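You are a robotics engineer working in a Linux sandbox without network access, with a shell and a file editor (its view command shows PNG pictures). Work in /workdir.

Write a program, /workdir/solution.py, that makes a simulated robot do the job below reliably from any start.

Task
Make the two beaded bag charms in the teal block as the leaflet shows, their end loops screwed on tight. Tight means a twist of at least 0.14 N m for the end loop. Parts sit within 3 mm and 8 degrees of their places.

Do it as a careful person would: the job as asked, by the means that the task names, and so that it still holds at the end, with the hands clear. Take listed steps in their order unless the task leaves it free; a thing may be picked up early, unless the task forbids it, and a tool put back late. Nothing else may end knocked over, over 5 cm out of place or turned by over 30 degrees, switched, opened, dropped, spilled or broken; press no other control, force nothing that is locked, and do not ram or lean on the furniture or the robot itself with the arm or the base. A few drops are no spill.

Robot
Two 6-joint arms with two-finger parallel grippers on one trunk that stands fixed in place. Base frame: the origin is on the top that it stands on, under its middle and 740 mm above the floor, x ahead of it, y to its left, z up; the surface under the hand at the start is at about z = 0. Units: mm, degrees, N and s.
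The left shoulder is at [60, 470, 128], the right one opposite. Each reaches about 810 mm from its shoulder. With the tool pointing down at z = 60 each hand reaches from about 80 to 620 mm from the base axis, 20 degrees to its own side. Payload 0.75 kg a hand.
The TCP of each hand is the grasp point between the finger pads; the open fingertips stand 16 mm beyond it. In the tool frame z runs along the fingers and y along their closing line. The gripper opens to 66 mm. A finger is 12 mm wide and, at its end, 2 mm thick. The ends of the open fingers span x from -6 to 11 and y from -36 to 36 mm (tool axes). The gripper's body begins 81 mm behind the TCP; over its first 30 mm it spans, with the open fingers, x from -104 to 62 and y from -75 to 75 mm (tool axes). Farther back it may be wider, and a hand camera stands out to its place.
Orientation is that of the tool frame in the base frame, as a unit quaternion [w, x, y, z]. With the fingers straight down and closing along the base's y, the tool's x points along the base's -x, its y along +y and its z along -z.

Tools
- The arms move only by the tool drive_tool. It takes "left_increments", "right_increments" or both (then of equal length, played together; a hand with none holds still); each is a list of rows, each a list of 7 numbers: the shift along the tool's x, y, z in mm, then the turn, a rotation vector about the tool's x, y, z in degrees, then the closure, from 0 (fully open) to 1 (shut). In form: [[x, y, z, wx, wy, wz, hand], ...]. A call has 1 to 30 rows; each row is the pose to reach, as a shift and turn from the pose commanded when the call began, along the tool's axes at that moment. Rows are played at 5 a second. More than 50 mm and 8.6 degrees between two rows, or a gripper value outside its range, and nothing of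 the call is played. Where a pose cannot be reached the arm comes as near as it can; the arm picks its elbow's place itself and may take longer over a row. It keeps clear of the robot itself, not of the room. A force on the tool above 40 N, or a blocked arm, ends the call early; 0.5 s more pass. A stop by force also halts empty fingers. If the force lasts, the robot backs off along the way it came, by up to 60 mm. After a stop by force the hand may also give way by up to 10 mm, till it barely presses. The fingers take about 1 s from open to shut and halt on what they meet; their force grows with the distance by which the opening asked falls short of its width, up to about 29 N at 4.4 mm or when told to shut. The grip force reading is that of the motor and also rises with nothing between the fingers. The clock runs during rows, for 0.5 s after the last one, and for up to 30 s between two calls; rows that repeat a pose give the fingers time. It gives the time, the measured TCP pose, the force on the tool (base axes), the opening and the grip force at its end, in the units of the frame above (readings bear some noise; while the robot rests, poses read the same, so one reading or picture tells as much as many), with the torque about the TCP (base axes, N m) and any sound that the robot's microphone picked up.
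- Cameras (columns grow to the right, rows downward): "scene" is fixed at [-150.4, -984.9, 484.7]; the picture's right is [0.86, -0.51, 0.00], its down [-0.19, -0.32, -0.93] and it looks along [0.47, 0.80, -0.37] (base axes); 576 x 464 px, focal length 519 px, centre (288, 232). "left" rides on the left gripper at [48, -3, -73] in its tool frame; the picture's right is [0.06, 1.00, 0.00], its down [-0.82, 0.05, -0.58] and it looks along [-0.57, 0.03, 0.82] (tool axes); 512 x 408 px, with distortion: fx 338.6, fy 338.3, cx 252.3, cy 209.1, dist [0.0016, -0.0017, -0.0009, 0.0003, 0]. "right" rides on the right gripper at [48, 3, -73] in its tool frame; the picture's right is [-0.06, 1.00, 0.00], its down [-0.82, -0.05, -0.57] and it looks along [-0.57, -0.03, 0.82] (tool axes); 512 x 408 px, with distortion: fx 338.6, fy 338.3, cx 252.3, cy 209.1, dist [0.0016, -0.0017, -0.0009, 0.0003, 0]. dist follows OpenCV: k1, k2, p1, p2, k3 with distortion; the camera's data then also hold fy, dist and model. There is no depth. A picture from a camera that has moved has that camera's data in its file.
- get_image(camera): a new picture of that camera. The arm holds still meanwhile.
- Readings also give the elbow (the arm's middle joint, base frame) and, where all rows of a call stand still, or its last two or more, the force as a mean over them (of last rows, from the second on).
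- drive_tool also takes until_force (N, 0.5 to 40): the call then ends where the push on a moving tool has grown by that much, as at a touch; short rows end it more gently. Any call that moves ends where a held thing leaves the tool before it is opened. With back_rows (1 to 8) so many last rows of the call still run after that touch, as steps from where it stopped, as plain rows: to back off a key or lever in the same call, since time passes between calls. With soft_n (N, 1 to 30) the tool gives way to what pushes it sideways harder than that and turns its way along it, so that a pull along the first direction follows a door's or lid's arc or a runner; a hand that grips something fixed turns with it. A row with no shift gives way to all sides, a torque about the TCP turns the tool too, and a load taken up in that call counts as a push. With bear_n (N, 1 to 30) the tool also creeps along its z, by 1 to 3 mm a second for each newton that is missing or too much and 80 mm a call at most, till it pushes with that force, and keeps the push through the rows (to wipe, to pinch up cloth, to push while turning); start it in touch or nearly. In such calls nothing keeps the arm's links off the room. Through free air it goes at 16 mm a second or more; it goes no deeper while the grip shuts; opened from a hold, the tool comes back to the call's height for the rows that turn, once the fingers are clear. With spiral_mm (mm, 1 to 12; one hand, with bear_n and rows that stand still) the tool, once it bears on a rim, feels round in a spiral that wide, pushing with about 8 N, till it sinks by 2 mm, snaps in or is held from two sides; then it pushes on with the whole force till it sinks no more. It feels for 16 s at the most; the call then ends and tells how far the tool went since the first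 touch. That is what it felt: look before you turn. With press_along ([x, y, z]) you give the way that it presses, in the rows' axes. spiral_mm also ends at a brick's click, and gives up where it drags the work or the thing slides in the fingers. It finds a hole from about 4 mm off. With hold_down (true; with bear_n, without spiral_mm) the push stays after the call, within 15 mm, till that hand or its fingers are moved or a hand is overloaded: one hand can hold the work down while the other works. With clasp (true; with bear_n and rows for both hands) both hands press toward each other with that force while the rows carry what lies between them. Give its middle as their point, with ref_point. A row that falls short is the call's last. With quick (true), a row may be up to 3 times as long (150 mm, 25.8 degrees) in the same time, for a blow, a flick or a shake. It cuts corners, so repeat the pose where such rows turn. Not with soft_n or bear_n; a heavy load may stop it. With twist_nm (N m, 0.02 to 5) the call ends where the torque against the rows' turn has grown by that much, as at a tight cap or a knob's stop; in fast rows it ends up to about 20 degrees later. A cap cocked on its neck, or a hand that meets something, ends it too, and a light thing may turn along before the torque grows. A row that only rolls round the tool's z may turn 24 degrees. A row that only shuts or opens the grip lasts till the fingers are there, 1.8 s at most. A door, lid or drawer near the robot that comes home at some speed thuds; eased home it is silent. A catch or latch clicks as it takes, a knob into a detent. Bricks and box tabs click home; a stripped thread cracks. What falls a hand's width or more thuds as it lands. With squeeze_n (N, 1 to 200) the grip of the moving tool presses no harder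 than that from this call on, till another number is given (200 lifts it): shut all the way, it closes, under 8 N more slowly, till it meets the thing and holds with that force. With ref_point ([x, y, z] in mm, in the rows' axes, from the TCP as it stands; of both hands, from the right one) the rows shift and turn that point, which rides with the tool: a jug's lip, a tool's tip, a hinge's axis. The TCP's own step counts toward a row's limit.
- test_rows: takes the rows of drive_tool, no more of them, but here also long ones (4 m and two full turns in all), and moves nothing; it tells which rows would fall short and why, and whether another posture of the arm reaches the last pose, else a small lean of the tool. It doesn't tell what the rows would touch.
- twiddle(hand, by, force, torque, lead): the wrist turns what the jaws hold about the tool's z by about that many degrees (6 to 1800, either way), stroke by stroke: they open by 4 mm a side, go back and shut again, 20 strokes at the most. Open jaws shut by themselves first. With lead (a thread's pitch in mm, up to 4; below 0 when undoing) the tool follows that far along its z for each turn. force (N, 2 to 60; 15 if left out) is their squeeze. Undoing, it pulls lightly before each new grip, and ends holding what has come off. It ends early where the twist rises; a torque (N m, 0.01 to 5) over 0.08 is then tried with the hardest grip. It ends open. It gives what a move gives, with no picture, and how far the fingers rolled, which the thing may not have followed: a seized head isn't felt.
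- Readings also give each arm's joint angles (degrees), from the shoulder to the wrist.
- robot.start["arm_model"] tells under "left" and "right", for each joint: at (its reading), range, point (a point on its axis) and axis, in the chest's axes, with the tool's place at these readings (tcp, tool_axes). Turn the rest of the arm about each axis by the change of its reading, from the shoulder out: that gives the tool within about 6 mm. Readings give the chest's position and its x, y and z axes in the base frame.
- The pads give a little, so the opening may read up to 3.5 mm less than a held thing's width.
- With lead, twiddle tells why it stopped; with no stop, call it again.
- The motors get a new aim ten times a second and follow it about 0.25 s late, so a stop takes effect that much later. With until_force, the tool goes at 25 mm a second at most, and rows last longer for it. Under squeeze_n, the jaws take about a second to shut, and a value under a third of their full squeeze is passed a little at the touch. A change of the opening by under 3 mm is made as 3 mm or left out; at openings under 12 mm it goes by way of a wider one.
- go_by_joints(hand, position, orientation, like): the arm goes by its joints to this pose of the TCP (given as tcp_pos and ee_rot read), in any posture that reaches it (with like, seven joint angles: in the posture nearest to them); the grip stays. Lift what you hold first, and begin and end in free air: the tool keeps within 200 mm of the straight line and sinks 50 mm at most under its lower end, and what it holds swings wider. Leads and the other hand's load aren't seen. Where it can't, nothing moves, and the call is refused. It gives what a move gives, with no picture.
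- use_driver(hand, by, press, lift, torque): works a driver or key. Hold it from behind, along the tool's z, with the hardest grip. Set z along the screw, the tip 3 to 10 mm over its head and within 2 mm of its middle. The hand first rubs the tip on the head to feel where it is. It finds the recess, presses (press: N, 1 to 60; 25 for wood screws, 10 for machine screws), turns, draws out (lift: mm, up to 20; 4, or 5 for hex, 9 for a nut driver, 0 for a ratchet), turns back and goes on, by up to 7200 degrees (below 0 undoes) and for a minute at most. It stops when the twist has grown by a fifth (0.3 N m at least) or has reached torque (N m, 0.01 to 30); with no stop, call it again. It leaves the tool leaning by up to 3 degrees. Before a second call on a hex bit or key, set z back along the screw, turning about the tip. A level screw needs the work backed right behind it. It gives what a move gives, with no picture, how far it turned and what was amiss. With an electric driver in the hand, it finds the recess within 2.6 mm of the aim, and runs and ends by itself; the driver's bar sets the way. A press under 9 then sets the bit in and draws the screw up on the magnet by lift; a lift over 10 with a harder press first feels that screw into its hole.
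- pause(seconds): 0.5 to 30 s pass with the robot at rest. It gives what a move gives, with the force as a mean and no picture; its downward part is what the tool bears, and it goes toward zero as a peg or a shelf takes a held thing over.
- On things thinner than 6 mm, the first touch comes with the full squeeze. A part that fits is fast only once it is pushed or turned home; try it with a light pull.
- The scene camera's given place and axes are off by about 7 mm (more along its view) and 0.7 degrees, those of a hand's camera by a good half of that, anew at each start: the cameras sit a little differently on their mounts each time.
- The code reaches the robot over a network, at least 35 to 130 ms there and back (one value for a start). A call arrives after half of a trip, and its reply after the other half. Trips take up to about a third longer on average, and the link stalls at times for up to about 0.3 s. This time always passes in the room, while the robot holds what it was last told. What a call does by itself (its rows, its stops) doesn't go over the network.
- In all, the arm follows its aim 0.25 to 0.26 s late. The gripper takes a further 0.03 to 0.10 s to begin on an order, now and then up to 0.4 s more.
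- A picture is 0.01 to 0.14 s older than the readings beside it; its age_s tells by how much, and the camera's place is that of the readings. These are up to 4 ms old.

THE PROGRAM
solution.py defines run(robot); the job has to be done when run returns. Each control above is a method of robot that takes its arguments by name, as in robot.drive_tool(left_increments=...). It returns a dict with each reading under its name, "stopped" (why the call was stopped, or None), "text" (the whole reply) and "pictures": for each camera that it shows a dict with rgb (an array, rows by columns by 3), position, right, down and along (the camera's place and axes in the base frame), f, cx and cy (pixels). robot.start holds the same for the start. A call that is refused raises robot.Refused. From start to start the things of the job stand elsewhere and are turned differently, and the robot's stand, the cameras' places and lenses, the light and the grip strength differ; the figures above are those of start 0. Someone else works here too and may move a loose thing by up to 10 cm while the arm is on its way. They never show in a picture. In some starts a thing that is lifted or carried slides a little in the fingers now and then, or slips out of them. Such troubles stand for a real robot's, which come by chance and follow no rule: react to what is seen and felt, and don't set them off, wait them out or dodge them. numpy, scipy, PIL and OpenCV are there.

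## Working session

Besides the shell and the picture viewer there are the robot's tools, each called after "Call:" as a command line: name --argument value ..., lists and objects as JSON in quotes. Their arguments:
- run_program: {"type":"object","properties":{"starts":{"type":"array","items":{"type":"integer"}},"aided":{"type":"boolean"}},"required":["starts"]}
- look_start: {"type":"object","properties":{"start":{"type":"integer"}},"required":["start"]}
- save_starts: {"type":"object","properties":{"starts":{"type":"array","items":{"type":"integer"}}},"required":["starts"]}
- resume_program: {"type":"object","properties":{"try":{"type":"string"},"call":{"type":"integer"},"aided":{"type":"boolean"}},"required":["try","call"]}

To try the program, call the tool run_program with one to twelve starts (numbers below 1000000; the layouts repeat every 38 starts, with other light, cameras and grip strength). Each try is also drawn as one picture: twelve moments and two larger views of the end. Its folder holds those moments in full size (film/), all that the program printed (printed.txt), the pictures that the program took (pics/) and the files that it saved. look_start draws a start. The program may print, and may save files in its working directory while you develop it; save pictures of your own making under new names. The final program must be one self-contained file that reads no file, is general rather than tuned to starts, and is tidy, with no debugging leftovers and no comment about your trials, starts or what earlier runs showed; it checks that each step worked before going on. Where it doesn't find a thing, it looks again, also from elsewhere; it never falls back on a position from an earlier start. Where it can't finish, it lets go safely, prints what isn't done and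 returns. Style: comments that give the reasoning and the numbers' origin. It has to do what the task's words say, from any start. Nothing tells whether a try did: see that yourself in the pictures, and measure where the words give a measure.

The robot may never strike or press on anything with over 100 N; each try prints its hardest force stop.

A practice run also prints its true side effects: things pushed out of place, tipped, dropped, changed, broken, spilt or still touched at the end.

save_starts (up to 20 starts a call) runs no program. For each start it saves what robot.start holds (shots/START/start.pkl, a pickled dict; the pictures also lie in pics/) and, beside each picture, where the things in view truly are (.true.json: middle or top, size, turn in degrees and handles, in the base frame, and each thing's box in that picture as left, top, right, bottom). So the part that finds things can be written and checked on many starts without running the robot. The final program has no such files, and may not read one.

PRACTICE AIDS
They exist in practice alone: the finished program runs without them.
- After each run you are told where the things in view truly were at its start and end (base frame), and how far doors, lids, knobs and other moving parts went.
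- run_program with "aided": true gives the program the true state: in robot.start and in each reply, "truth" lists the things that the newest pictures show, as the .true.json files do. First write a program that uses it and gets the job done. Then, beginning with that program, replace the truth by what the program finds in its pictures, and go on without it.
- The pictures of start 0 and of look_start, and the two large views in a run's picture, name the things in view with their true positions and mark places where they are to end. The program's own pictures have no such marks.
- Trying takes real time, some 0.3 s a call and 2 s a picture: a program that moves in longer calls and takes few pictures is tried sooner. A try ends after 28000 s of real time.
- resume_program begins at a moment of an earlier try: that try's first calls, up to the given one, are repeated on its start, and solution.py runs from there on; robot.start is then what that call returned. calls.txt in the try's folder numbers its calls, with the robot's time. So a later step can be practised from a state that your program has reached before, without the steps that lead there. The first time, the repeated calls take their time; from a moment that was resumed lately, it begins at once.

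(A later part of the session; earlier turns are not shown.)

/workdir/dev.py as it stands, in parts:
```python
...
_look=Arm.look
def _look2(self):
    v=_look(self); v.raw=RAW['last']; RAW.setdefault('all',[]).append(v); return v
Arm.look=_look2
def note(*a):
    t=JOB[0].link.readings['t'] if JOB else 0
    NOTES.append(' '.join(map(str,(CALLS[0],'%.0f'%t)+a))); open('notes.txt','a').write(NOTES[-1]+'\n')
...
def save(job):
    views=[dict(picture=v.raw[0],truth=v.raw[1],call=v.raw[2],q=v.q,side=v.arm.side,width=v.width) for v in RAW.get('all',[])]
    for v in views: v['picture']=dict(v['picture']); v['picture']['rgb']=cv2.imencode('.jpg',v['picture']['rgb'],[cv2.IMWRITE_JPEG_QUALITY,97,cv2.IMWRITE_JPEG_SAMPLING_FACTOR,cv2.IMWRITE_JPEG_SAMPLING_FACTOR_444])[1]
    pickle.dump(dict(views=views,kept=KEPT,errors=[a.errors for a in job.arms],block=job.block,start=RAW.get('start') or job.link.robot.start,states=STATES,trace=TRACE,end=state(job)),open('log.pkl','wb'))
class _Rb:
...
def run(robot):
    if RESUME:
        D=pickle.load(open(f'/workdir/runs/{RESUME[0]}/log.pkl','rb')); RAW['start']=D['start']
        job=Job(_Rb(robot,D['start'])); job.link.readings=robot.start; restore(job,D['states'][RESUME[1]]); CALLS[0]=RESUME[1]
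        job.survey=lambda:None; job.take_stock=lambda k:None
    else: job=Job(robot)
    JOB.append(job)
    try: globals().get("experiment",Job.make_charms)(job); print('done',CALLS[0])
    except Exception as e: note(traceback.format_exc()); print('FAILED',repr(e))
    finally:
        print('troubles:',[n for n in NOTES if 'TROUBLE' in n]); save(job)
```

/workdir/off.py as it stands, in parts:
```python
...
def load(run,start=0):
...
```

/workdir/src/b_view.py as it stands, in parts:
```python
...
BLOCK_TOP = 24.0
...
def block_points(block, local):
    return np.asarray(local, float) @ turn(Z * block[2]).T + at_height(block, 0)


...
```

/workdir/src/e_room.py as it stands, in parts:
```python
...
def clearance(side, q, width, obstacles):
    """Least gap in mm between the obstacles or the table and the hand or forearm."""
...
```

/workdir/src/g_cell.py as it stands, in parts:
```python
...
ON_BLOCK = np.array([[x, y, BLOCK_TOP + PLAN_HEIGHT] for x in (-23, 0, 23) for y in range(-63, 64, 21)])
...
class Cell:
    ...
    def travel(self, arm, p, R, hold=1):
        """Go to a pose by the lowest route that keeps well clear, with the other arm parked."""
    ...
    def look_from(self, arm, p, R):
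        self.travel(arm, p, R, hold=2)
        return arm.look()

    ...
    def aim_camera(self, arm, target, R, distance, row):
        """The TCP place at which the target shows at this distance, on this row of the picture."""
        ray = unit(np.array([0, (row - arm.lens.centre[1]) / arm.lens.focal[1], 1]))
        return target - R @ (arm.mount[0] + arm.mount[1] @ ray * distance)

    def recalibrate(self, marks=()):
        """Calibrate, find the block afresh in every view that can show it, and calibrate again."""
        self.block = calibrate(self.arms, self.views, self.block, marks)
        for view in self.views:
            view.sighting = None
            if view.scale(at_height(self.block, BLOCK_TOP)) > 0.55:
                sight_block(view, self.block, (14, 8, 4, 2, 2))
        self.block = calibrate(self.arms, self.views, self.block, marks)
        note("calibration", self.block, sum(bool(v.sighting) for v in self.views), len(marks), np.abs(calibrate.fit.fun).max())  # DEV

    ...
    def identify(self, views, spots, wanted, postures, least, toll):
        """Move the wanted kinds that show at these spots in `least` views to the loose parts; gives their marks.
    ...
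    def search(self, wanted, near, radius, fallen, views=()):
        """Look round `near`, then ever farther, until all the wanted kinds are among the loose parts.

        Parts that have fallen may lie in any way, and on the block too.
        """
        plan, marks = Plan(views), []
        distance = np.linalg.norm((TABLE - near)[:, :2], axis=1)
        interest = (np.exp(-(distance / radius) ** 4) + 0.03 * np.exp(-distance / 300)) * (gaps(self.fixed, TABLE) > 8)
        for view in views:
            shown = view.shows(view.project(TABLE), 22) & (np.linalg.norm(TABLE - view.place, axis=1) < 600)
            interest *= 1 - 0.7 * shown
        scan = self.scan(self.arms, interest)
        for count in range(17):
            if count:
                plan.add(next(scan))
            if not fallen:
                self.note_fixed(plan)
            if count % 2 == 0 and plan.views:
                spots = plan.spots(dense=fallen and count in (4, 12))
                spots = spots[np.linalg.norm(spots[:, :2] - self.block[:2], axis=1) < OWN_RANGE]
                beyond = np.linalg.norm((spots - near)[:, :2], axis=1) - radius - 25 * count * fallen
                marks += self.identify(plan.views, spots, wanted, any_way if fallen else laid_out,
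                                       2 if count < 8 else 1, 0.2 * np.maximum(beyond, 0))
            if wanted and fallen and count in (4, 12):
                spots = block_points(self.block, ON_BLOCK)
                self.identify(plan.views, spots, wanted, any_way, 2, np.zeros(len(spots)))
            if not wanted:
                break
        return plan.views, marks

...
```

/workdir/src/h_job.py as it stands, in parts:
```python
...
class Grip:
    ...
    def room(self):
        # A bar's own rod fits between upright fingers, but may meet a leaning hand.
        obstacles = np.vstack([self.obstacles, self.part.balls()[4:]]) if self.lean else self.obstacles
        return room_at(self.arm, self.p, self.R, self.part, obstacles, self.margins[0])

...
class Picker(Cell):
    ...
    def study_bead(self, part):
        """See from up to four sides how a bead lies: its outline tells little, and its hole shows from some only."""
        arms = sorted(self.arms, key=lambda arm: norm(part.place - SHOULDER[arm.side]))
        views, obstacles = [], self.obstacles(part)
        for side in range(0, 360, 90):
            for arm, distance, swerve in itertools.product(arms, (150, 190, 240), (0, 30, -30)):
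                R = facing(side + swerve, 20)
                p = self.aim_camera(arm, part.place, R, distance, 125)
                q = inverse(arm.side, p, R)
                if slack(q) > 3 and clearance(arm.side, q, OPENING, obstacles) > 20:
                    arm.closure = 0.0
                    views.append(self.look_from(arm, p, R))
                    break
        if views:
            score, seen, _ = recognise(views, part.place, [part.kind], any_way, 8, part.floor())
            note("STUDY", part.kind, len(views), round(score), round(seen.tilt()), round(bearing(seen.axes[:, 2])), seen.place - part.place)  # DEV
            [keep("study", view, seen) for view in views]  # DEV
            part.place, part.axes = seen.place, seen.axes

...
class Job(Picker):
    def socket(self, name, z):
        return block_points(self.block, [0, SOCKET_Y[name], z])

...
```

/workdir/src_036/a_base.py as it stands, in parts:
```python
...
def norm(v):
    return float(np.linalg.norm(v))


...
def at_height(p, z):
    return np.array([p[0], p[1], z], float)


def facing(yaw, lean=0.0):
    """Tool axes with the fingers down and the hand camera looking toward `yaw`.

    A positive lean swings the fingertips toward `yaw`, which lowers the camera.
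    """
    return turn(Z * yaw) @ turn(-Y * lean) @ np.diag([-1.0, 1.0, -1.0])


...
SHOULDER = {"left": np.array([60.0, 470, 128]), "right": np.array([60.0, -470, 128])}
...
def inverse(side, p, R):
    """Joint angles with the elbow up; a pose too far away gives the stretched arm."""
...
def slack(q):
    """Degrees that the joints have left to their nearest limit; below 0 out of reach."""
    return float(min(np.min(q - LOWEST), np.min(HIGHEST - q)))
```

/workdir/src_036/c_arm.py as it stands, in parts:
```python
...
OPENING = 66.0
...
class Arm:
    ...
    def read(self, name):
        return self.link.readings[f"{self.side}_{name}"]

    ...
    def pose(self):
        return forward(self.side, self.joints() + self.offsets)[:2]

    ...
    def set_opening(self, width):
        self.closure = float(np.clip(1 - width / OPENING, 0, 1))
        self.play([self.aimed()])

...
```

Call:
run_program --starts '[1,4,8,12]' --aided true

```text
start 1: the program ran to its end; ended at 1965 s after 1164 calls; force stops 0; side effects: none; picture: runs/041_start1/film.png
truly, at the start (base frame, mm): charm bar middle [387.0, 151.0, 49.0], turned -129.0 degrees; round bead middle [56.0, 160.0, 9.0], turned 23.0 degrees; flat bead middle [292.0, -299.0, 5.0], turned 165.0 degrees; long bead middle [206.0, -79.0, 10.0], turned -110.0 degrees; faceted bead middle [181.0, 86.0, 8.0], turned -96.0 degrees; charm bar middle [341.0, -176.0, 49.0], turned -50.0 degrees; flat bead middle [434.0, 320.0, 5.0], turned -95.0 degrees; round bead middle [379.0, 90.0, 9.0], turned 132.0 degrees; flat bead middle [433.0, -236.0, 5.0], turned -40.0 degrees; long bead middle [435.0, -23.0, 10.0], turned -101.0 degrees; end loop middle [244.0, 104.0, 8.0], turned 60.0 degrees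; end loop middle [379.0, -293.0, 8.0], turned 149.0 degrees; leaflet middle [568.0, 36.0, 133.0], turned -92.0 degrees; bead pattern card middle [578.0, -460.0, 133.0], turned -109.0 degrees
truly, at the end (base frame, mm): charm bar middle [310.0, 2.0, 63.0], turned 178.0 degrees; round bead middle [310.0, 2.0, 43.0], turned 168.0 degrees; flat bead middle [310.0, -82.0, 80.0], turned 170.0 degrees; long bead middle [310.0, 2.0, 71.0], turned 72.0 degrees; flat bead middle [311.0, -82.0, 53.0], turned 59.0 degrees; faceted bead middle [310.0, 2.0, 97.0], turned 113.0 degrees; charm bar middle [310.0, -82.0, 63.0], turned -2.0 degrees; faceted bead middle [310.0, -82.0, 41.0], turned -57.0 degrees; flat bead middle [310.0, 2.0, 85.0], turned -156.0 degrees; round bead middle [310.0, -82.0, 67.0], turned 146.0 degrees; flat bead middle [309.0, 2.0, 56.0], turned 3.0 degrees; long bead middle [310.0, -81.0, 95.0], turned -4.0 degrees; end loop middle [311.0, 2.0, 121.0], turned 15.0 degrees; end loop middle [310.0, -83.0, 121.0], turned -89.0 degrees; oval stone middle [255.0, 560.0, 8.0], turned -65.0 degrees; bead pattern card middle [578.0, -460.0, 133.0], turned -109.0 degrees
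done 1164
troubles: ['74 143 TROUBLE stopped in row 2 (right hand): the held thing left the tool; the commanded pose is now the measured one', '153 255 TROUBLE the red slipped out', '245 424 TROUBLE the green slipped out', '368 608 TROUBLE the white slipped out', '467 766 TROUBLE the blue slipped out', '678 1104 TROUBLE the pink slipped out', '761 1241 TROUBLE the yellow slipped out', '874 1405 TROUBLE the loop slipped out']

start 4: the program ran to its end; ended at 1488 s after 828 calls; force stops 0; side effects: none; picture: runs/041_start4/film.png
truly, at the start (base frame, mm): charm bar middle [278.0, 152.0, 49.0], turned -89.0 degrees; round bead middle [248.0, 218.0, 9.0], turned 140.0 degrees; long bead middle [176.0, 55.0, 10.0], turned -85.0 degrees; flat bead middle [368.0, -269.0, 5.0], turned 149.0 degrees; faceted bead middle [437.0, 12.0, 8.0], turned -59.0 degrees; charm bar middle [293.0, -223.0, 49.0], turned -80.0 degrees; faceted bead middle [368.0, -162.0, 8.0], turned 113.0 degrees; flat bead middle [345.0, 277.0, 5.0], turned -59.0 degrees; round bead middle [319.0, 193.0, 9.0], turned -48.0 degrees; flat bead middle [167.0, -218.0, 5.0], turned -57.0 degrees; end loop middle [181.0, 188.0, 8.0], turned 12.0 degrees; end loop middle [455.0, -131.0, 8.0], turned 46.0 degrees; leaflet middle [604.0, -9.0, 133.0], turned -93.0 degrees
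truly, at the end (base frame, mm): charm bar middle [310.0, 2.0, 63.0], turned -90.0 degrees; round bead middle [309.0, 2.0, 43.0], turned -145.0 degrees; flat bead middle [309.0, 2.0, 57.0], turned -101.0 degrees; long bead middle [309.0, 2.0, 71.0], turned 58.0 degrees; flat bead middle [310.0, -82.0, 53.0], turned 174.0 degrees; faceted bead middle [309.0, 2.0, 98.0], turned -117.0 degrees; charm bar middle [310.0, -82.0, 63.0], turned 0.0 degrees; faceted bead middle [309.0, -82.0, 42.0], turned 134.0 degrees; flat bead middle [309.0, 2.0, 86.0], turned -80.0 degrees; round bead middle [309.0, -81.0, 67.0], turned -74.0 degrees; flat bead middle [310.0, -81.0, 80.0], turned -52.0 degrees; long bead middle [310.0, -81.0, 95.0], turned -8.0 degrees; end loop middle [321.0, -17.0, 40.0], turned 23.0 degrees; end loop middle [455.0, -131.0, 8.0], turned 46.0 degrees; bead pattern card middle [557.0, -461.0, 133.0], turned -79.0 degrees; sign post middle [353.0, -783.0, 103.0], turned 90.0 degrees
FAILED GiveUp('the loop was not found')
troubles: ['103 181 TROUBLE the red slipped out', '193 355 TROUBLE the green slipped out', '285 472 TROUBLE the white slipped out', '386 635 TROUBLE the blue slipped out', '589 946 TROUBLE the pink slipped out', '642 1017 TROUBLE the yellow slipped out', '747 1186 TROUBLE the loop slipped out']

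start 8: the program ran to its end; ended at 2053 s after 1151 calls; force stops 0; side effects: none; picture: runs/041_start8/film.png
truly, at the start (base frame, mm): charm bar middle [442.0, 17.0, 49.0], turned -78.0 degrees; round bead middle [468.0, 60.0, 9.0], turned -104.0 degrees; flat bead middle [391.0, -302.0, 5.0], turned 161.0 degrees; long bead middle [159.0, 153.0, 10.0], turned -2.0 degrees; flat bead middle [164.0, -183.0, 5.0], turned 5.0 degrees; faceted bead middle [439.0, -40.0, 8.0], turned 45.0 degrees; charm bar middle [420.0, -184.0, 49.0], turned -114.0 degrees; faceted bead middle [242.0, -146.0, 8.0], turned 66.0 degrees; flat bead middle [253.0, 63.0, 5.0], turned 151.0 degrees; round bead middle [380.0, 54.0, 9.0], turned -130.0 degrees; flat bead middle [251.0, -260.0, 5.0], turned -100.0 degrees; end loop middle [298.0, 138.0, 8.0], turned -16.0 degrees; end loop middle [372.0, -203.0, 8.0], turned 132.0 degrees; leaflet middle [607.0, -29.0, 133.0], turned -92.0 degrees; bead pattern card middle [564.0, -445.0, 133.0], turned -74.0 degrees
truly, at the end (base frame, mm): charm bar middle [310.0, 2.0, 63.0], turned -92.0 degrees; round bead middle [311.0, 3.0, 43.0], turned -145.0 degrees; flat bead middle [310.0, 2.0, 56.0], turned -87.0 degrees; long bead middle [310.0, 3.0, 71.0], turned -148.0 degrees; flat bead middle [310.0, -83.0, 53.0], turned -11.0 degrees; faceted bead middle [310.0, 3.0, 97.0], turned 27.0 degrees; charm bar middle [310.0, -82.0, 63.0], turned -2.0 degrees; faceted bead middle [311.0, -82.0, 41.0], turned 125.0 degrees; flat bead middle [310.0, 3.0, 85.0], turned -149.0 degrees; round bead middle [310.0, -82.0, 67.0], turned 128.0 degrees; flat bead middle [310.0, -83.0, 80.0], turned -95.0 degrees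; long bead middle [310.0, -82.0, 95.0], turned 42.0 degrees; end loop middle [311.0, 2.0, 121.0], turned 18.0 degrees; end loop middle [310.0, -83.0, 121.0], turned -92.0 degrees; round stone middle [320.0, 555.0, 8.0], turned -90.0 degrees; bead pattern card middle [606.0, -436.0, 133.0], turned -84.0 degrees
done 1151
troubles: ['123 215 TROUBLE the red slipped out', '209 355 TROUBLE the green slipped out', '247 401 TROUBLE the gold is not in the fingers as it should be', '317 496 TROUBLE the white slipped out', '429 687 TROUBLE the blue slipped out', '579 909 TROUBLE the pink slipped out', '631 977 TROUBLE the yellow slipped out', '754 1157 TROUBLE the loop slipped out', '821 1373 TROUBLE there is no way to move the loop']

start 12: the program did not end by itself; ended at 1479 s after 923 calls; force stops 0; side effects: none; picture: runs/041_start12/film.png
truly, at the start (base frame, mm): charm bar middle [259.0, 227.0, 49.0], turned -121.0 degrees; round bead middle [351.0, 1.0, 9.0], turned -138.0 degrees; flat bead middle [375.0, -158.0, 5.0], turned -121.0 degrees; long bead middle [313.0, 126.0, 10.0], turned 137.0 degrees; flat bead middle [143.0, -48.0, 5.0], turned -79.0 degrees; faceted bead middle [320.0, 266.0, 8.0], turned 71.0 degrees; charm bar middle [364.0, -46.0, 49.0], turned -45.0 degrees; faceted bead middle [149.0, 22.0, 8.0], turned 34.0 degrees; flat bead middle [195.0, 263.0, 5.0], turned -55.0 degrees; round bead middle [145.0, 232.0, 9.0], turned -11.0 degrees; flat bead middle [170.0, -193.0, 5.0], turned 136.0 degrees; long bead middle [309.0, -36.0, 10.0], turned 170.0 degrees; end loop middle [346.0, 200.0, 8.0], turned 104.0 degrees; end loop middle [185.0, -128.0, 8.0], turned 175.0 degrees; bead pattern card middle [454.0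, -324.0, 133.0], turned -113.0 degrees; display plan card middle [529.0, -780.0, 133.0], turned -90.0 degrees
truly, at the end (base frame, mm): charm bar middle [260.0, 102.0, 63.0], turned 180.0 degrees; round bead middle [259.0, 103.0, 43.0], turned 21.0 degrees; flat bead middle [260.0, 103.0, 57.0], turned -61.0 degrees; long bead middle [259.0, 103.0, 71.0], turned -148.0 degrees; flat bead middle [260.0, 18.0, 53.0], turned 5.0 degrees; faceted bead middle [260.0, 103.0, 98.0], turned -42.0 degrees; charm bar middle [260.0, 18.0, 63.0], turned -90.0 degrees; faceted bead middle [259.0, 18.0, 42.0], turned -177.0 degrees; flat bead middle [259.0, 103.0, 86.0], turned -68.0 degrees; round bead middle [259.0, 19.0, 67.0], turned -94.0 degrees; flat bead middle [260.0, 18.0, 80.0], turned 139.0 degrees; long bead middle [260.0, 19.0, 95.0], turned 7.0 degrees; end loop middle [234.0, 89.0, 30.0], turned -172.0 degrees; end loop middle [185.0, -128.0, 8.0], turned 175.0 degrees; bead pattern card middle [454.0, -324.0, 133.0], turned -113.0 degrees; leaflet middle [554.0, 91.0, 133.0], turned -93.0 degrees
```

```bash
cd /workdir; ls -la runs/041_start12 | head -12; cat runs/041_start12/printed.txt | tail -5; tail -4 runs/041_start12/calls.txt | cut -c1-200; tail -12 runs/041_start12/notes.txt | cut -c1-120; ls -lt --time-style=full-iso runs/041_start12/pics | head -4; ls -lt --time-style=full-iso runs/041_start12/pics | tail -1; free -m; dmesg 2>/dev/null | tail -3
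```

```text
total 1624
drwxr-xr-x   4 agent agent    4096 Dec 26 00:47 .
drwxr-xr-x 116 agent agent    4096 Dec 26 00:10 ..
-rw-r--r--   1 agent agent   21147 Jan  1  1970 calls.txt
drwxr-xr-x   2 agent agent    4096 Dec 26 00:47 film
-rw-r--r--   1 agent agent 1469780 Jan  1  1970 film.png
-rw-r--r--   1 agent agent   18867 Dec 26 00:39 notes.txt
drwxr-xr-x   2 agent agent   20480 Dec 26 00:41 pics
-rw-r--r--   1 agent agent       0 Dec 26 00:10 printed.txt
-rw-r--r--   1 agent agent  106739 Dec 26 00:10 solution.py
920 1476.0 s drive_tool
921 1476.0 s get_image
922 1479.3 s drive_tool
923 1479.3 s get_image
869 1340 again loop [365.5 102.2   6. ] [-1.   0.5 -0. ] 0 52 0.72 0.12
869 1340 TAKE loop 0 -53 (17, 4)
872 1343 down loop [-0.7  1.9 -1.3]
873 1345 gripped 14.3 32.5
874 1345 taken loop [ 1.8  0.1 10. ] [ 0.2  0.1 -0.1] [-0.   0.8 -0.1] 0
875 1346 TRUE []
880 1355 FAULT dropped [267.   82.2 147.8]
882 1356 TROUBLE the loop slipped out
886 1361 placed loop [-2.9 -6.7  0. ] -8 [27.] 0.51
888 1364 placed loop [-7.9  0.2  0. ] -2 [35.] 0.5
896 1375 found loop [230.9  78.5  32. ] 90 42 2
896 1375 TROUBLE there is no way to move the loop
total 55000
-rw-r--r-- 1 agent agent    274 1970-01-01 00:00:00.000000000 +0000 000_left.json
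-rw-r--r-- 1 agent agent 237345 1970-01-01 00:00:00.000000000 +0000 000_left.png
-rw-r--r-- 1 agent agent    274 1970-01-01 00:00:00.000000000 +0000 000_right.json
-rw-r--r-- 1 agent agent 273362 1970-01-01 00:00:00.000000000 +0000 984_left.png
               total        used        free      shared  buff/cache   available
Mem:            3984         373        3540          13         304        3611
Swap:              0           0           0
```

```bash
cd /workdir && for s in 1 4 8 12; do echo == $s; grep -h "STUDY\|TAKE\|TRUE\|TROUBLE" runs/041_start$s/notes.txt | grep -v "TAKE gold\|TAKE black\|TAKE bar\|TAKE loop\|TRUE \[\]" | awk '{ $2=""; printf "%s;", $0}' | sed 's/TROUBLE/\nT/g; s/(17, 4)//g; s/\[ *-*[0-9]*\.[0-9]* [^]]*\]//g; s/  */ /g' | cut -c1-330; echo; done
```

```text
== 1
74 
T stopped in row 2 (right hand): the held thing left the tool; the commanded pose is now the measured one;135 TAKE red 0 -58 ;141 TRUE [(0, 23.0)];153 
T the red slipped out;184 STUDY red 4 38 90 0 ;188 TAKE red 77 0 ;194 TRUE [(96, 89.0)];205 TAKE red 0 -65 ;211 TRUE [(0, -109.0)];228 TAKE green 0 77 ;234 TRUE [(0, -103.0)];245 
T the green slipped out;270 TAKE green 0 -61 ;276 TRUE [(0, -64.0)];297 TRUE [(0, -39.0)];317 TRUE [(0, -55.0)];333 TRUE [(0, 67.0)];351 TAKE white 0 9 ;357 TRUE [(0, -110.0)];368 
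T the white slipped out;387 STUDY white 4 29 90 15 ;392 TAKE white 86 0 ;398 TRUE [(90, -70.0)];410 TAKE white 0 -31 ;416 TRUE [(0, 171.0)];433 TAKE blue 0 11 ;439 TRUE [(0, 132.0)];450 TAKE blue 0 -6 ;456 TRUE [(0, -176.0)];467 
T the blue slipped out;492 STUDY blue 4 36 76 0 ;494 TAKE blue 78 45 ;500 TRUE [(113, 88.0)];524 STUDY blue 4 25 0 0 ;539 STUDY blue 4 34 90 45 ;541 TAKE blue 82 0 ;547 TRUE [(84, 120.0)];570 STUDY blue 4 36 76 150 ;573 TAKE blue 83 0 ;579 TRUE [(84, -132.0)];591 TAKE blue 0 -18 ;597 TRUE [(0, 169.0)];619 TRUE [(1, -97.0)];643 T
T the pink slipped out;702 STUDY pink 4 27 48 -75 ;704 TAKE pink 50 45 ;710 TRUE [(47, -35.0)];721 TAKE pink 0 29 ;727 TRUE [(0, 108.0)];743 TAKE yellow 0 -22 ;749 TRUE [(0, -100.0)];761 
T the yellow slipped out;780 STUDY yellow 3 37 90 75 ;784 TAKE yellow 89 0 ;790 TRUE [(90, 165.0)];803 TAKE yellow 0 -1 ;809 TRUE [(0, 41.0)];874 
T the loop slipped out;

== 4
87 TAKE red 0 16 ;93 TRUE [(0, 140.0)];103 
T the red slipped out;134 STUDY red 4 40 62 45 ;136 TAKE red 59 0 ;142 TRUE [(58, 82.0)];156 TAKE red 0 28 ;162 TRUE [(0, -115.0)];175 TAKE green 0 -81 ;181 TRUE [(0, 112.0)];193 
T the green slipped out;205 TAKE green 0 -24 ;211 TRUE [(0, 124.0)];232 TRUE [(0, -26.0)];252 TRUE [(0, 149.0)];268 TAKE white 0 50 ;274 TRUE [(0, -82.0)];285 
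T the white slipped out;309 STUDY white 4 30 90 105 ;313 TAKE white 90 0 ;319 TRUE [(90, 15.0)];333 TAKE white 0 11 ;339 TRUE [(0, 127.0)];352 TAKE blue 0 34 ;358 TRUE [(0, -48.0)];369 TAKE blue 0 8 ;375 TRUE [(0, 12.0)];386 
T the blue slipped out;411 STUDY blue 4 37 90 15 ;413 TAKE blue 86 -45 ;419 TRUE [(91, -69.0)];440 STUDY blue 4 25 76 30 ;442 TAKE blue 83 0 ;448 TRUE [(96, 134.0)];471 STUDY blue 4 36 76 150 ;474 TAKE blue 82 0 ;480 TRUE [(95, -107.0)];493 TAKE blue 0 -5 ;499 TRUE [(180, -56.0)];522 TRUE [(0, -56.0)];541 TRUE [(0, -54.0)];555 T
T the pink slipped out;601 TAKE pink 0 29 ;607 TRUE [(0, -107.0)];625 TAKE yellow 0 68 ;632 TRUE [(0, 27.0)];642 
T the yellow slipped out;673 STUDY yellow 4 38 90 105 ;677 TAKE yellow 89 0 ;683 TRUE [(90, -164.0)];695 TAKE yellow 0 13 ;701 TRUE [(0, -9.0)];747 
T the loop slipped out;

== 8
104 TAKE red 0 -17 ;110 TRUE [(1, -100.0)];123 
T the red slipped out;150 STUDY red 4 36 90 15 ;154 TAKE red 81 0 ;160 TRUE [(96, 111.0)];172 TAKE red 0 -21 ;178 TRUE [(0, -155.0)];192 TAKE green 0 -69 ;198 TRUE [(0, 66.0)];209 
T the green slipped out;221 TAKE green 0 -22 ;227 TRUE [(0, 130.0)];247 
T the gold is not in the fingers as it should be;263 TRUE [(0, 161.0)];283 TRUE [(0, 24.0)];300 TAKE white 0 -14 ;306 TRUE [(0, -5.0)];317 
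T the white slipped out;349 STUDY white 4 31 90 15 ;353 TAKE white 85 0 ;359 TRUE [(90, 109.0)];371 TAKE white 0 -3 ;377 TRUE [(0, -156.0)];394 TAKE blue 0 17 ;400 TRUE [(0, -130.0)];412 TAKE blue 0 11 ;418 TRUE [(0, -125.0)];429 
T the blue slipped out;458 STUDY blue 4 41 62 15 ;460 TAKE blue 67 -45 ;466 TRUE [(122, 54.0)];489 STUDY blue 4 52 0 0 ;491 TAKE blue 0 63 ;497 TRUE [(180, 122.0)];521 TRUE [(0, 151.0)];545 TRUE [(0, -96.0)];561 TAKE pink 0 1 ;567 TRUE [(0, 44.0)];579 
T the pink slipped out;591 TAKE pink 0 82 ;597 TRUE [(0, 59.0)];615 TAKE yellow 0 32 ;621 TRUE [(0, 105.0)];631 
T the yellow slipped out;658 STUDY yellow 4 37 90 105 ;662 TAKE yellow 89 0 ;668 TRUE [(90, -163.0)];681 TAKE yellow 0 -50 ;687 TRUE [(0, 36.0)];754 
T the loop slipped out;821 
T there is no way to move the loop;

== 12
88 TAKE red 0 -18 ;94 TRUE [(0, -138.0)];105 
T the red slipped out;128 STUDY red 4 34 76 105 ;133 TAKE red 76 0 ;139 TRUE [(76, 159.0)];151 TAKE red 0 14 ;157 TRUE [(0, 34.0)];171 TAKE green 0 0 ;177 TRUE [(0, 34.0)];188 
T the green slipped out;213 STUDY green 4 35 48 120 ;236 STUDY green 4 35 48 120 ;238 TAKE green 46 0 ;244 TRUE [(50, 53.0)];254 TAKE green 0 -73 ;260 TRUE [(0, 175.0)];284 TRUE [(0, -121.0)];303 TRUE [(0, -53.0)];326 TRUE [(0, -78.0)];343 TAKE white 0 13 ;349 TRUE [(0, 136.0)];359 TAKE white 0 -88 ;365 TRUE [(0, 165.0)];377 
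T the white slipped out;402 STUDY white 4 26 90 75 ;407 TAKE white 89 0 ;413 TRUE [(90, -21.0)];426 TAKE white 0 -36 ;432 TRUE [(0, -132.0)];449 TAKE blue 0 -15 ;455 TRUE [(0, -9.0)];466 
T the blue slipped out;491 STUDY blue 4 39 90 15 ;495 TAKE blue 86 45 ;501 TRUE [(98, 98.0)];521 STUDY blue 4 34 30 90 ;523 TAKE blue 20 0 ;529 TRUE [(97, -110.0)];559 STUDY blue 4 36 90 0 ;561 TAKE blue 89 0 ;567 TRUE [(84, 109.0)];589 STUDY blue 4 36 90 90 ;593 TAKE blue 88 0 ;599 TRUE [(84, 21.0)];612 TAKE blue 0 19 ;618 TRUE
T the pink slipped out;711 TAKE pink 0 -17 ;717 TRUE [(0, -10.0)];735 TAKE yellow 0 82 ;741 TRUE [(0, 170.0)];752 
T the yellow slipped out;775 STUDY yellow 4 36 90 60 ;791 STUDY yellow 4 37 90 60 ;795 TAKE yellow 89 0 ;801 TRUE [(90, 148.0)];814 TAKE yellow 0 -41 ;820 TRUE [(0, -45.0)];882 
T the loop slipped out;896 
T there is no way to move the loop;
```

```bash
cd /workdir && python3 - <<'E'
p='src/h_job.py'; s=open(p).read()
old=s[s.index('        """See from up to four sides how a bead lies'):s.index('        if views:\n            score, seen')]
new='''        """See how a bead lies: its outline tells little, and its hole shows from some sides only."""
        views = self.look_round(part.place, 20, (150, 190, 240))
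'''
s=s.replace(old,new); open(p,'w').write(s)
p='src/g_cell.py'; s=open(p).read()
old='''    def recalibrate(self, marks=()):'''
new='''    def look_round(self, target, lean, distances):
        """Views of a target from up to four sides, each from the first of the distances at which there is room."""
        arms = sorted(self.arms, key=lambda arm: norm(target - SHOULDER[arm.side]))
        views, obstacles = [], self.obstacles()
        for side in range(0, 360, 90):
            for arm, distance, swerve in itertools.product(arms, distances, (0, 30, -30)):
                R = facing(side + swerve, lean)
                p = self.aim_camera(arm, target, R, distance, 125)
                q = inverse(arm.side, p, R)
                if slack(q) > 3 and clearance(arm.side, q, OPENING, obstacles) > 20:
                    arm.closure = 0.0
                    views.append(self.look_from(arm, p, R))
                    break
        return views

    def recalibrate(self, marks=()):'''
assert old in s; s=s.replace(old,new)
old='''            if wanted and fallen and count in (4, 12):
                spots = block_points(self.block, ON_BLOCK)
                self.identify(plan.views, spots, wanted, any_way, 2, np.zeros(len(spots)))
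'''
new='''            if wanted and fallen and count == 4:
                close = self.look_round(at_height(self.block, BLOCK_TOP), 0, (230, 270))
                self.identify(close, block_points(self.block, ON_BLOCK), wanted, any_way, 1, np.zeros(len(ON_BLOCK)))
'''
assert old in s; s=s.replace(old,new); open(p,'w').write(s)
s=open('dev.py').read()
# keep the log small in memory: store pictures as jpeg at once
s=s.replace("v=_look(self); v.raw=RAW['last']; RAW.setdefault('all',[]).append(v); return v",
"v=_look(self); v.raw=RAW['last']; pic=dict(v.raw[0]); pic['rgb']=cv2.imencode('.jpg',pic['rgb'],[cv2.IMWRITE_JPEG_QUALITY,97,cv2.IMWRITE_JPEG_SAMPLING_FACTOR,cv2.IMWRITE_JPEG_SAMPLING_FACTOR_444])[1]\n    RAW.setdefault('all',[]).append(dict(picture=pic,truth=v.raw[1],call=v.raw[2],q=v.q,side=v.arm.side,width=v.width)); return v")
a=s.index("    views=[dict(picture=v.raw[0]"); b=s.index("    pickle.dump(dict(views=views")
s=s[:a]+"    views=RAW.get('all',[])\n"+s[b:]
s=s.replace("print('troubles:'","import resource; print('MB',resource.getrusage(resource.RUSAGE_SELF).ru_maxrss//1024,'troubles:'")
open('dev.py','w').write(s)
E
cat > x6.py <<'E'

# fault injection: parts dropped over the block, beside the charm
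FAULTS={('gold','left'):(12,-20),('black','right'):(-14,18),('white','left'):(14,16),('blue','right'):(0,22),('loop','left'):(12,-20),('loop','right'):(-5,24)}
def _drop(arm):
    arm.set_opening(45); arm.set_opening(0); note('FAULT dropped',arm.pose()[0])
_over=Job.over_tip
def _over2(self,arm,name,R,miss):
    f=FAULTS.pop((arm.held.kind,name),None)
    if f:
        self.travel(arm,self.socket(name,150)+np.array([*f,0]),R); _drop(arm)
    return _over(self,arm,name,R,miss)
Job.over_tip=_over2
E
./build.sh dev "" "" x6.py
```

```text
(no output)
```

Call:
run_program --starts '[4,12,14,19]' --aided true

```text
start 4: the program ran to its end; ended at 1824 s after 842 calls; force stops 0; side effects: none; picture: runs/042_start4/film.png
truly, at the start (base frame, mm): charm bar middle [278.0, 152.0, 49.0], turned -89.0 degrees; round bead middle [248.0, 218.0, 9.0], turned 140.0 degrees; long bead middle [176.0, 55.0, 10.0], turned -85.0 degrees; flat bead middle [368.0, -269.0, 5.0], turned 149.0 degrees; faceted bead middle [437.0, 12.0, 8.0], turned -59.0 degrees; charm bar middle [293.0, -223.0, 49.0], turned -80.0 degrees; faceted bead middle [368.0, -162.0, 8.0], turned 113.0 degrees; flat bead middle [345.0, 277.0, 5.0], turned -59.0 degrees; round bead middle [319.0, 193.0, 9.0], turned -48.0 degrees; flat bead middle [167.0, -218.0, 5.0], turned -57.0 degrees; end loop middle [181.0, 188.0, 8.0], turned 12.0 degrees; end loop middle [455.0, -131.0, 8.0], turned 46.0 degrees; leaflet middle [604.0, -9.0, 133.0], turned -93.0 degrees
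truly, at the end (base frame, mm): charm bar middle [310.0, 2.0, 63.0], turned -90.0 degrees; round bead middle [309.0, 2.0, 43.0], turned 127.0 degrees; flat bead middle [309.0, 2.0, 57.0], turned -83.0 degrees; long bead middle [309.0, 2.0, 71.0], turned -143.0 degrees; flat bead middle [310.0, -82.0, 53.0], turned -137.0 degrees; faceted bead middle [310.0, 2.0, 98.0], turned -62.0 degrees; charm bar middle [310.0, -82.0, 63.0], turned 0.0 degrees; faceted bead middle [310.0, -82.0, 42.0], turned 127.0 degrees; flat bead middle [309.0, 2.0, 86.0], turned -89.0 degrees; round bead middle [309.0, -82.0, 67.0], turned 87.0 degrees; flat bead middle [310.0, -82.0, 80.0], turned -59.0 degrees; long bead middle [309.0, -83.0, 95.0], turned 72.0 degrees; end loop middle [323.0, -46.0, 32.0], turned 4.0 degrees; end loop middle [455.0, -131.0, 8.0], turned 46.0 degrees; bead pattern card middle [557.0, -461.0, 133.0], turned -79.0 degrees; sign post middle [353.0, -783.0, 103.0], turned 90.0 degrees
FAILED GiveUp('the loop was not found')
MB 356 troubles: ['142 237 TROUBLE the gold slipped out', '222 375 TROUBLE the black slipped out', '270 435 TROUBLE the white slipped out', '375 592 TROUBLE the blue slipped out', '625 975 TROUBLE the loop slipped out', '649 1050 TROUBLE there is no way to move the loop', '673 1149 TROUBLE there is no way to move the loop', '697 1243 TROUBLE there is no way to move the loop', '721 1338 TROUBLE there is no way to move the loop', '745 1421 TROUBLE there is no way to move the loop']

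start 12: the program ran to its end; ended at 1517 s after 936 calls; force stops 0; side effects: none; picture: runs/042_start12/film.png
truly, at the start (base frame, mm): charm bar middle [259.0, 227.0, 49.0], turned -121.0 degrees; round bead middle [351.0, 1.0, 9.0], turned -138.0 degrees; flat bead middle [375.0, -158.0, 5.0], turned -121.0 degrees; long bead middle [313.0, 126.0, 10.0], turned 137.0 degrees; flat bead middle [143.0, -48.0, 5.0], turned -79.0 degrees; faceted bead middle [320.0, 266.0, 8.0], turned 71.0 degrees; charm bar middle [364.0, -46.0, 49.0], turned -45.0 degrees; faceted bead middle [149.0, 22.0, 8.0], turned 34.0 degrees; flat bead middle [195.0, 263.0, 5.0], turned -55.0 degrees; round bead middle [145.0, 232.0, 9.0], turned -11.0 degrees; flat bead middle [170.0, -193.0, 5.0], turned 136.0 degrees; long bead middle [309.0, -36.0, 10.0], turned 170.0 degrees; end loop middle [346.0, 200.0, 8.0], turned 104.0 degrees; end loop middle [185.0, -128.0, 8.0], turned 175.0 degrees; bead pattern card middle [454.0, -324.0, 133.0], turned -113.0 degrees; display plan card middle [529.0, -780.0, 133.0], turned -90.0 degrees
truly, at the end (base frame, mm): charm bar middle [260.0, 102.0, 63.0], turned 177.0 degrees; round bead middle [259.0, 102.0, 43.0], turned 149.0 degrees; flat bead middle [260.0, 102.0, 56.0], turned -134.0 degrees; long bead middle [260.0, 102.0, 71.0], turned -23.0 degrees; flat bead middle [261.0, 18.0, 54.0], turned 15.0 degrees; faceted bead middle [260.0, 102.0, 97.0], turned 42.0 degrees; charm bar middle [260.0, 18.0, 63.0], turned -93.0 degrees; faceted bead middle [260.0, 18.0, 42.0], turned 61.0 degrees; flat bead middle [260.0, 102.0, 85.0], turned -67.0 degrees; round bead middle [380.0, 5.0, 9.0], turned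 24.0 degrees; flat bead middle [381.0, 5.0, 23.0], turned 159.0 degrees; long bead middle [380.0, 5.0, 37.0], turned -133.0 degrees; end loop middle [261.0, 102.0, 121.0], turned -23.0 degrees; end loop middle [261.0, 17.0, 121.0], turned -55.0 degrees; bead pattern card middle [454.0, -324.0, 133.0], turned -113.0 degrees; round stone middle [270.0, 655.0, 8.0], turned -90.0 degrees
done 936
MB 303 troubles: ['160 271 TROUBLE the gold slipped out', '205 330 TROUBLE the black slipped out', '254 388 TROUBLE the white slipped out', '366 547 TROUBLE the blue slipped out', '586 852 TROUBLE the loop slipped out', '773 1194 TROUBLE the loop slipped out']

start 14: the program ran to its end; ended at 1893 s after 962 calls; force stops 0; side effects: none; picture: runs/042_start14/film.png
truly, at the start (base frame, mm): charm bar middle [152.0, 170.0, 49.0], turned -118.0 degrees; round bead middle [175.0, 316.0, 9.0], turned -160.0 degrees; flat bead middle [222.0, -216.0, 5.0], turned 118.0 degrees; long bead middle [291.0, 377.0, 10.0], turned 73.0 degrees; flat bead middle [357.0, -29.0, 5.0], turned 21.0 degrees; faceted bead middle [346.0, 103.0, 8.0], turned -148.0 degrees; charm bar middle [184.0, -91.0, 49.0], turned -83.0 degrees; faceted bead middle [156.0, -143.0, 8.0], turned 158.0 degrees; flat bead middle [142.0, 46.0, 5.0], turned 92.0 degrees; round bead middle [217.0, 195.0, 9.0], turned 167.0 degrees; flat bead middle [138.0, -96.0, 5.0], turned 80.0 degrees; long bead middle [303.0, -118.0, 10.0], turned -78.0 degrees; end loop middle [224.0, 297.0, 8.0], turned 170.0 degrees; end loop middle [88.0, -268.0, 8.0], turned 67.0 degrees; bead pattern card middle [466.0, -340.0, 133.0], turned -106.0 degrees; display plan card middle [479.0, -780.0,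 133.0], turned -90.0 degrees
truly, at the end (base frame, mm): charm bar middle [210.0, 102.0, 63.0], turned -91.0 degrees; round bead middle [210.0, 103.0, 43.0], turned -170.0 degrees; flat bead middle [210.0, 103.0, 56.0], turned 45.0 degrees; long bead middle [210.0, 103.0, 71.0], turned 30.0 degrees; flat bead middle [210.0, 17.0, 53.0], turned -146.0 degrees; faceted bead middle [210.0, 103.0, 97.0], turned -162.0 degrees; charm bar middle [210.0, 18.0, 63.0], turned 0.0 degrees; faceted bead middle [210.0, 17.0, 42.0], turned 154.0 degrees; flat bead middle [210.0, 103.0, 85.0], turned 122.0 degrees; round bead middle [210.0, 17.0, 67.0], turned -150.0 degrees; flat bead middle [210.0, 17.0, 80.0], turned -82.0 degrees; long bead middle [210.0, 17.0, 95.0], turned -59.0 degrees; end loop middle [210.0, 103.0, 121.0], turned 116.0 degrees; end loop middle [236.0, 45.0, 32.0], turned 46.0 degrees; bead pattern card middle [466.0, -340.0, 133.0], turned -106.0 degrees; frame holder middle [215.0, -750.0, 12.0], turned -90.0 degrees
FAILED GiveUp('the loop was not found')
MB 372 troubles: ['130 229 TROUBLE the gold is not in the fingers as it should be', '170 282 TROUBLE the gold slipped out', '261 442 TROUBLE the black slipped out', '306 499 TROUBLE the white slipped out', '397 665 TROUBLE the blue slipped out', '599 963 TROUBLE the loop slipped out', '782 1256 TROUBLE the loop slipped out', '811 1325 TROUBLE there is no way to move the loop', '834 1408 TROUBLE there is no way to move the loop', '859 1500 TROUBLE there is no way to move the loop']

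start 19: the program ran to its end; ended at 2785 s after 1304 calls; force stops 0; side effects: none; picture: runs/042_start19/film.png
truly, at the start (base frame, mm): charm bar middle [338.0, 94.0, 49.0], turned -75.0 degrees; round bead middle [195.0, 269.0, 9.0], turned 4.0 degrees; long bead middle [110.0, 33.0, 10.0], turned 158.0 degrees; faceted bead middle [315.0, 221.0, 8.0], turned -167.0 degrees; charm bar middle [234.0, -169.0, 49.0], turned -56.0 degrees; faceted bead middle [302.0, -86.0, 8.0], turned 140.0 degrees; flat bead middle [111.0, 78.0, 5.0], turned -74.0 degrees; round bead middle [232.0, 121.0, 9.0], turned -15.0 degrees; flat bead middle [254.0, -270.0, 5.0], turned 157.0 degrees; long bead middle [1.0, -85.0, 10.0], turned -114.0 degrees; end loop middle [40.0, 180.0, 8.0], turned -121.0 degrees; end loop middle [183.0, -272.0, 8.0], turned -20.0 degrees; leaflet middle [490.0, -2.0, 133.0], turned -84.0 degrees; bead pattern card middle [499.0, -416.0, 133.0], turned -88.0 degrees
truly, at the end (base frame, mm): charm bar middle [210.0, 2.0, 63.0], turned -92.0 degrees; round bead middle [210.0, 2.0, 43.0], turned -12.0 degrees; flat bead middle [211.0, 2.0, 56.0], turned -157.0 degrees; long bead middle [210.0, 2.0, 71.0], turned 44.0 degrees; flat bead middle [209.0, -82.0, 53.0], turned 27.0 degrees; faceted bead middle [210.0, 2.0, 97.0], turned 144.0 degrees; charm bar middle [210.0, -82.0, 63.0], turned -90.0 degrees; faceted bead middle [210.0, -83.0, 42.0], turned 171.0 degrees; flat bead middle [210.0, 2.0, 85.0], turned -99.0 degrees; round bead middle [209.0, -82.0, 67.0], turned -30.0 degrees; flat bead middle [209.0, -82.0, 80.0], turned 163.0 degrees; long bead middle [209.0, -82.0, 95.0], turned -34.0 degrees; end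 loop middle [211.0, 2.0, 121.0], turned 21.0 degrees; end loop middle [207.0, -59.0, 40.0], turned -8.0 degrees; bead pattern card middle [499.0, -416.0, 133.0], turned -88.0 degrees; oval stone middle [155.0, 560.0, 8.0], turned -65.0 degrees
FAILED GiveUp('the loop was not found')
MB 377 troubles: ['147 246 TROUBLE the gold slipped out', '243 414 TROUBLE the black slipped out', '291 474 TROUBLE the white slipped out', '450 725 TROUBLE the blue slipped out', '756 1188 TROUBLE the loop slipped out', '964 1582 TROUBLE the loop slipped out', '991 1662 TROUBLE there is no way to move the loop', '1013 1748 TROUBLE there is no way to move the loop', '1035 1823 TROUBLE there is no way to move the loop', '1099 2068 TROUBLE there is no way to move the loop', '1121 2139 TROUBLE there is no way to move the loop', '1162 2304 TROUBLE there is no way to move the loop']
```

```bash
cd /workdir; awk '$1>=350' runs/042_start12/notes.txt | grep "PUT\|placed\|TROUBLE\|found\|fetch\|SOUND\|STUDY" | cut -c1-120 | head -50; python3 - <<'E'
import pickle
D=pickle.load(open('/workdir/runs/042_start12/log.pkl','rb'))
last=None
for v in D['views']:
    t=[(x['name'],x['centre']) for x in v['truth'] or [] if 'bead' in x['name'] and abs(x['centre'][0]-380)<15 and abs(x['centre'][1]-5)<15]
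    if t and t!=last: print(v['call'],t); last=t
E
```

```text
366 547 TROUBLE the blue slipped out
370 552 placed blue [4.1 2.3 0. ] -29 [19.] 0.85
373 560 placed blue [-0.4 -6.2  0. ] -29 [24.] 0.86
381 573 found blue [122.6 134.1   9. ] 0 48 2
381 573 fetch blue left [122.6 134.1   9. ] 270 0 4.8 None
394 606 STUDY blue 4 35 30 180 [-0.4  0.2  2.1]
394 606 fetch blue left [122.8 132.2  11.1] 180 0 5.8 [367.8  26.9  22.1]
408 636 STUDY blue 4 35 76 150 [-0.  -0.   1.9]
408 636 fetch blue left [122.8 132.1  10.9] 150 -40 8.4 [368.9  27.7  21.7]
426 662 fetch blue left [365.9  25.5   9. ] 257 0 5.1 None
450 690 placed blue [ 0.8 -0.2  0. ] 52 [-2.] 0.12
450 690 == PUT black left
450 690 fetch black left [189.4 262.    4.5] 255 0 5.3 None
469 711 placed black [0.1 0.8 0. ] 44 [-17.] 0.15
469 711 == PUT gold right
469 711 fetch gold right [ 166.6 -194.2    4.5] 75 0 5.7 None
490 739 placed gold [-1.  -0.5  0. ] 53 [-69.] 0.06
490 739 == PUT pink left
490 739 fetch pink left [314.5 266.3   7.5] 315 0 5.6 None
511 765 placed pink [0.7 0.4 0. ] 53 [-12.] 0.1
511 765 == PUT yellow right
511 765 fetch yellow left [305.2 -36.3  10. ] 285 0 10.4 None
534 790 placed yellow [0.4 0.7 0. ] 49 [6.] 0.17
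534 790 == PUT loop left
534 790 fetch loop left [331.9 197.7   8. ] 12 0 5.0 [366.3 103.4  21. ]
550 808 fetch loop left [365.8  98.5   8. ] 67 -40 13.5 [367.7 107.1  17.2]
569 832 fetch loop left [364.5 100.4   6. ] -21 0 5.7 None
586 852 TROUBLE the loop slipped out
590 857 placed loop [-7.1 -1.5  0. ] 4 [32.] 0.5
592 860 placed loop [-4.8  5.3  0. ] -1 [34.] 0.51
609 903 found loop [265.1  80.9  30. ] 0 38 3
609 903 fetch loop right [265.1  80.9  30. ] 115 15 140.1 [365.1  75.1  19.5]
627 956 fetch loop left [364.9  74.5   6. ] -74 0 5.9 None
735 1141 placed loop [-0. -0.  0.] 32 [16.] 0.1
735 1141 == PUT loop right
735 1141 fetch loop left [ 180.4 -139.9    8. ] 264 50 19.1 [369.2  85.3  13.6]
755 1170 fetch loop left [367.2  76.3   6. ] -45 0 4.8 None
773 1194 TROUBLE the loop slipped out
778 1207 placed loop [ 6.1 -3.8  0. ] -31 [26.] 0.95
781 1214 placed loop [-7.   1.4  0. ] -47 [36.] 1.17
803 1270 found loop [250.4  39.3  30. ] 0 36 3
803 1270 fetch loop left [250.4  39.3  30. ] 290 0 64189.0 [368.   27.1  17.5]
807 1299 fetch loop right [250.2  39.1  30. ] 279 -15 222.7 [368.3  18.9  17.6]
827 1330 fetch loop right [365.7  25.4   6. ] -59 0 5.4 None
935 1511 placed loop [-0.5  0.6  0. ] 37 [-65.] 0.09
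822 [('round bead', [381.0, 4.0, 70.0]), ('flat bead', [381.0, 4.0, 84.0]), ('long bead', [380.0, 4.0, 98.0])]
831 [('round bead', [380.0, 5.0, 9.0]), ('flat bead', [381.0, 5.0, 23.0]), ('long bead', [380.0, 5.0, 37.0])]
```

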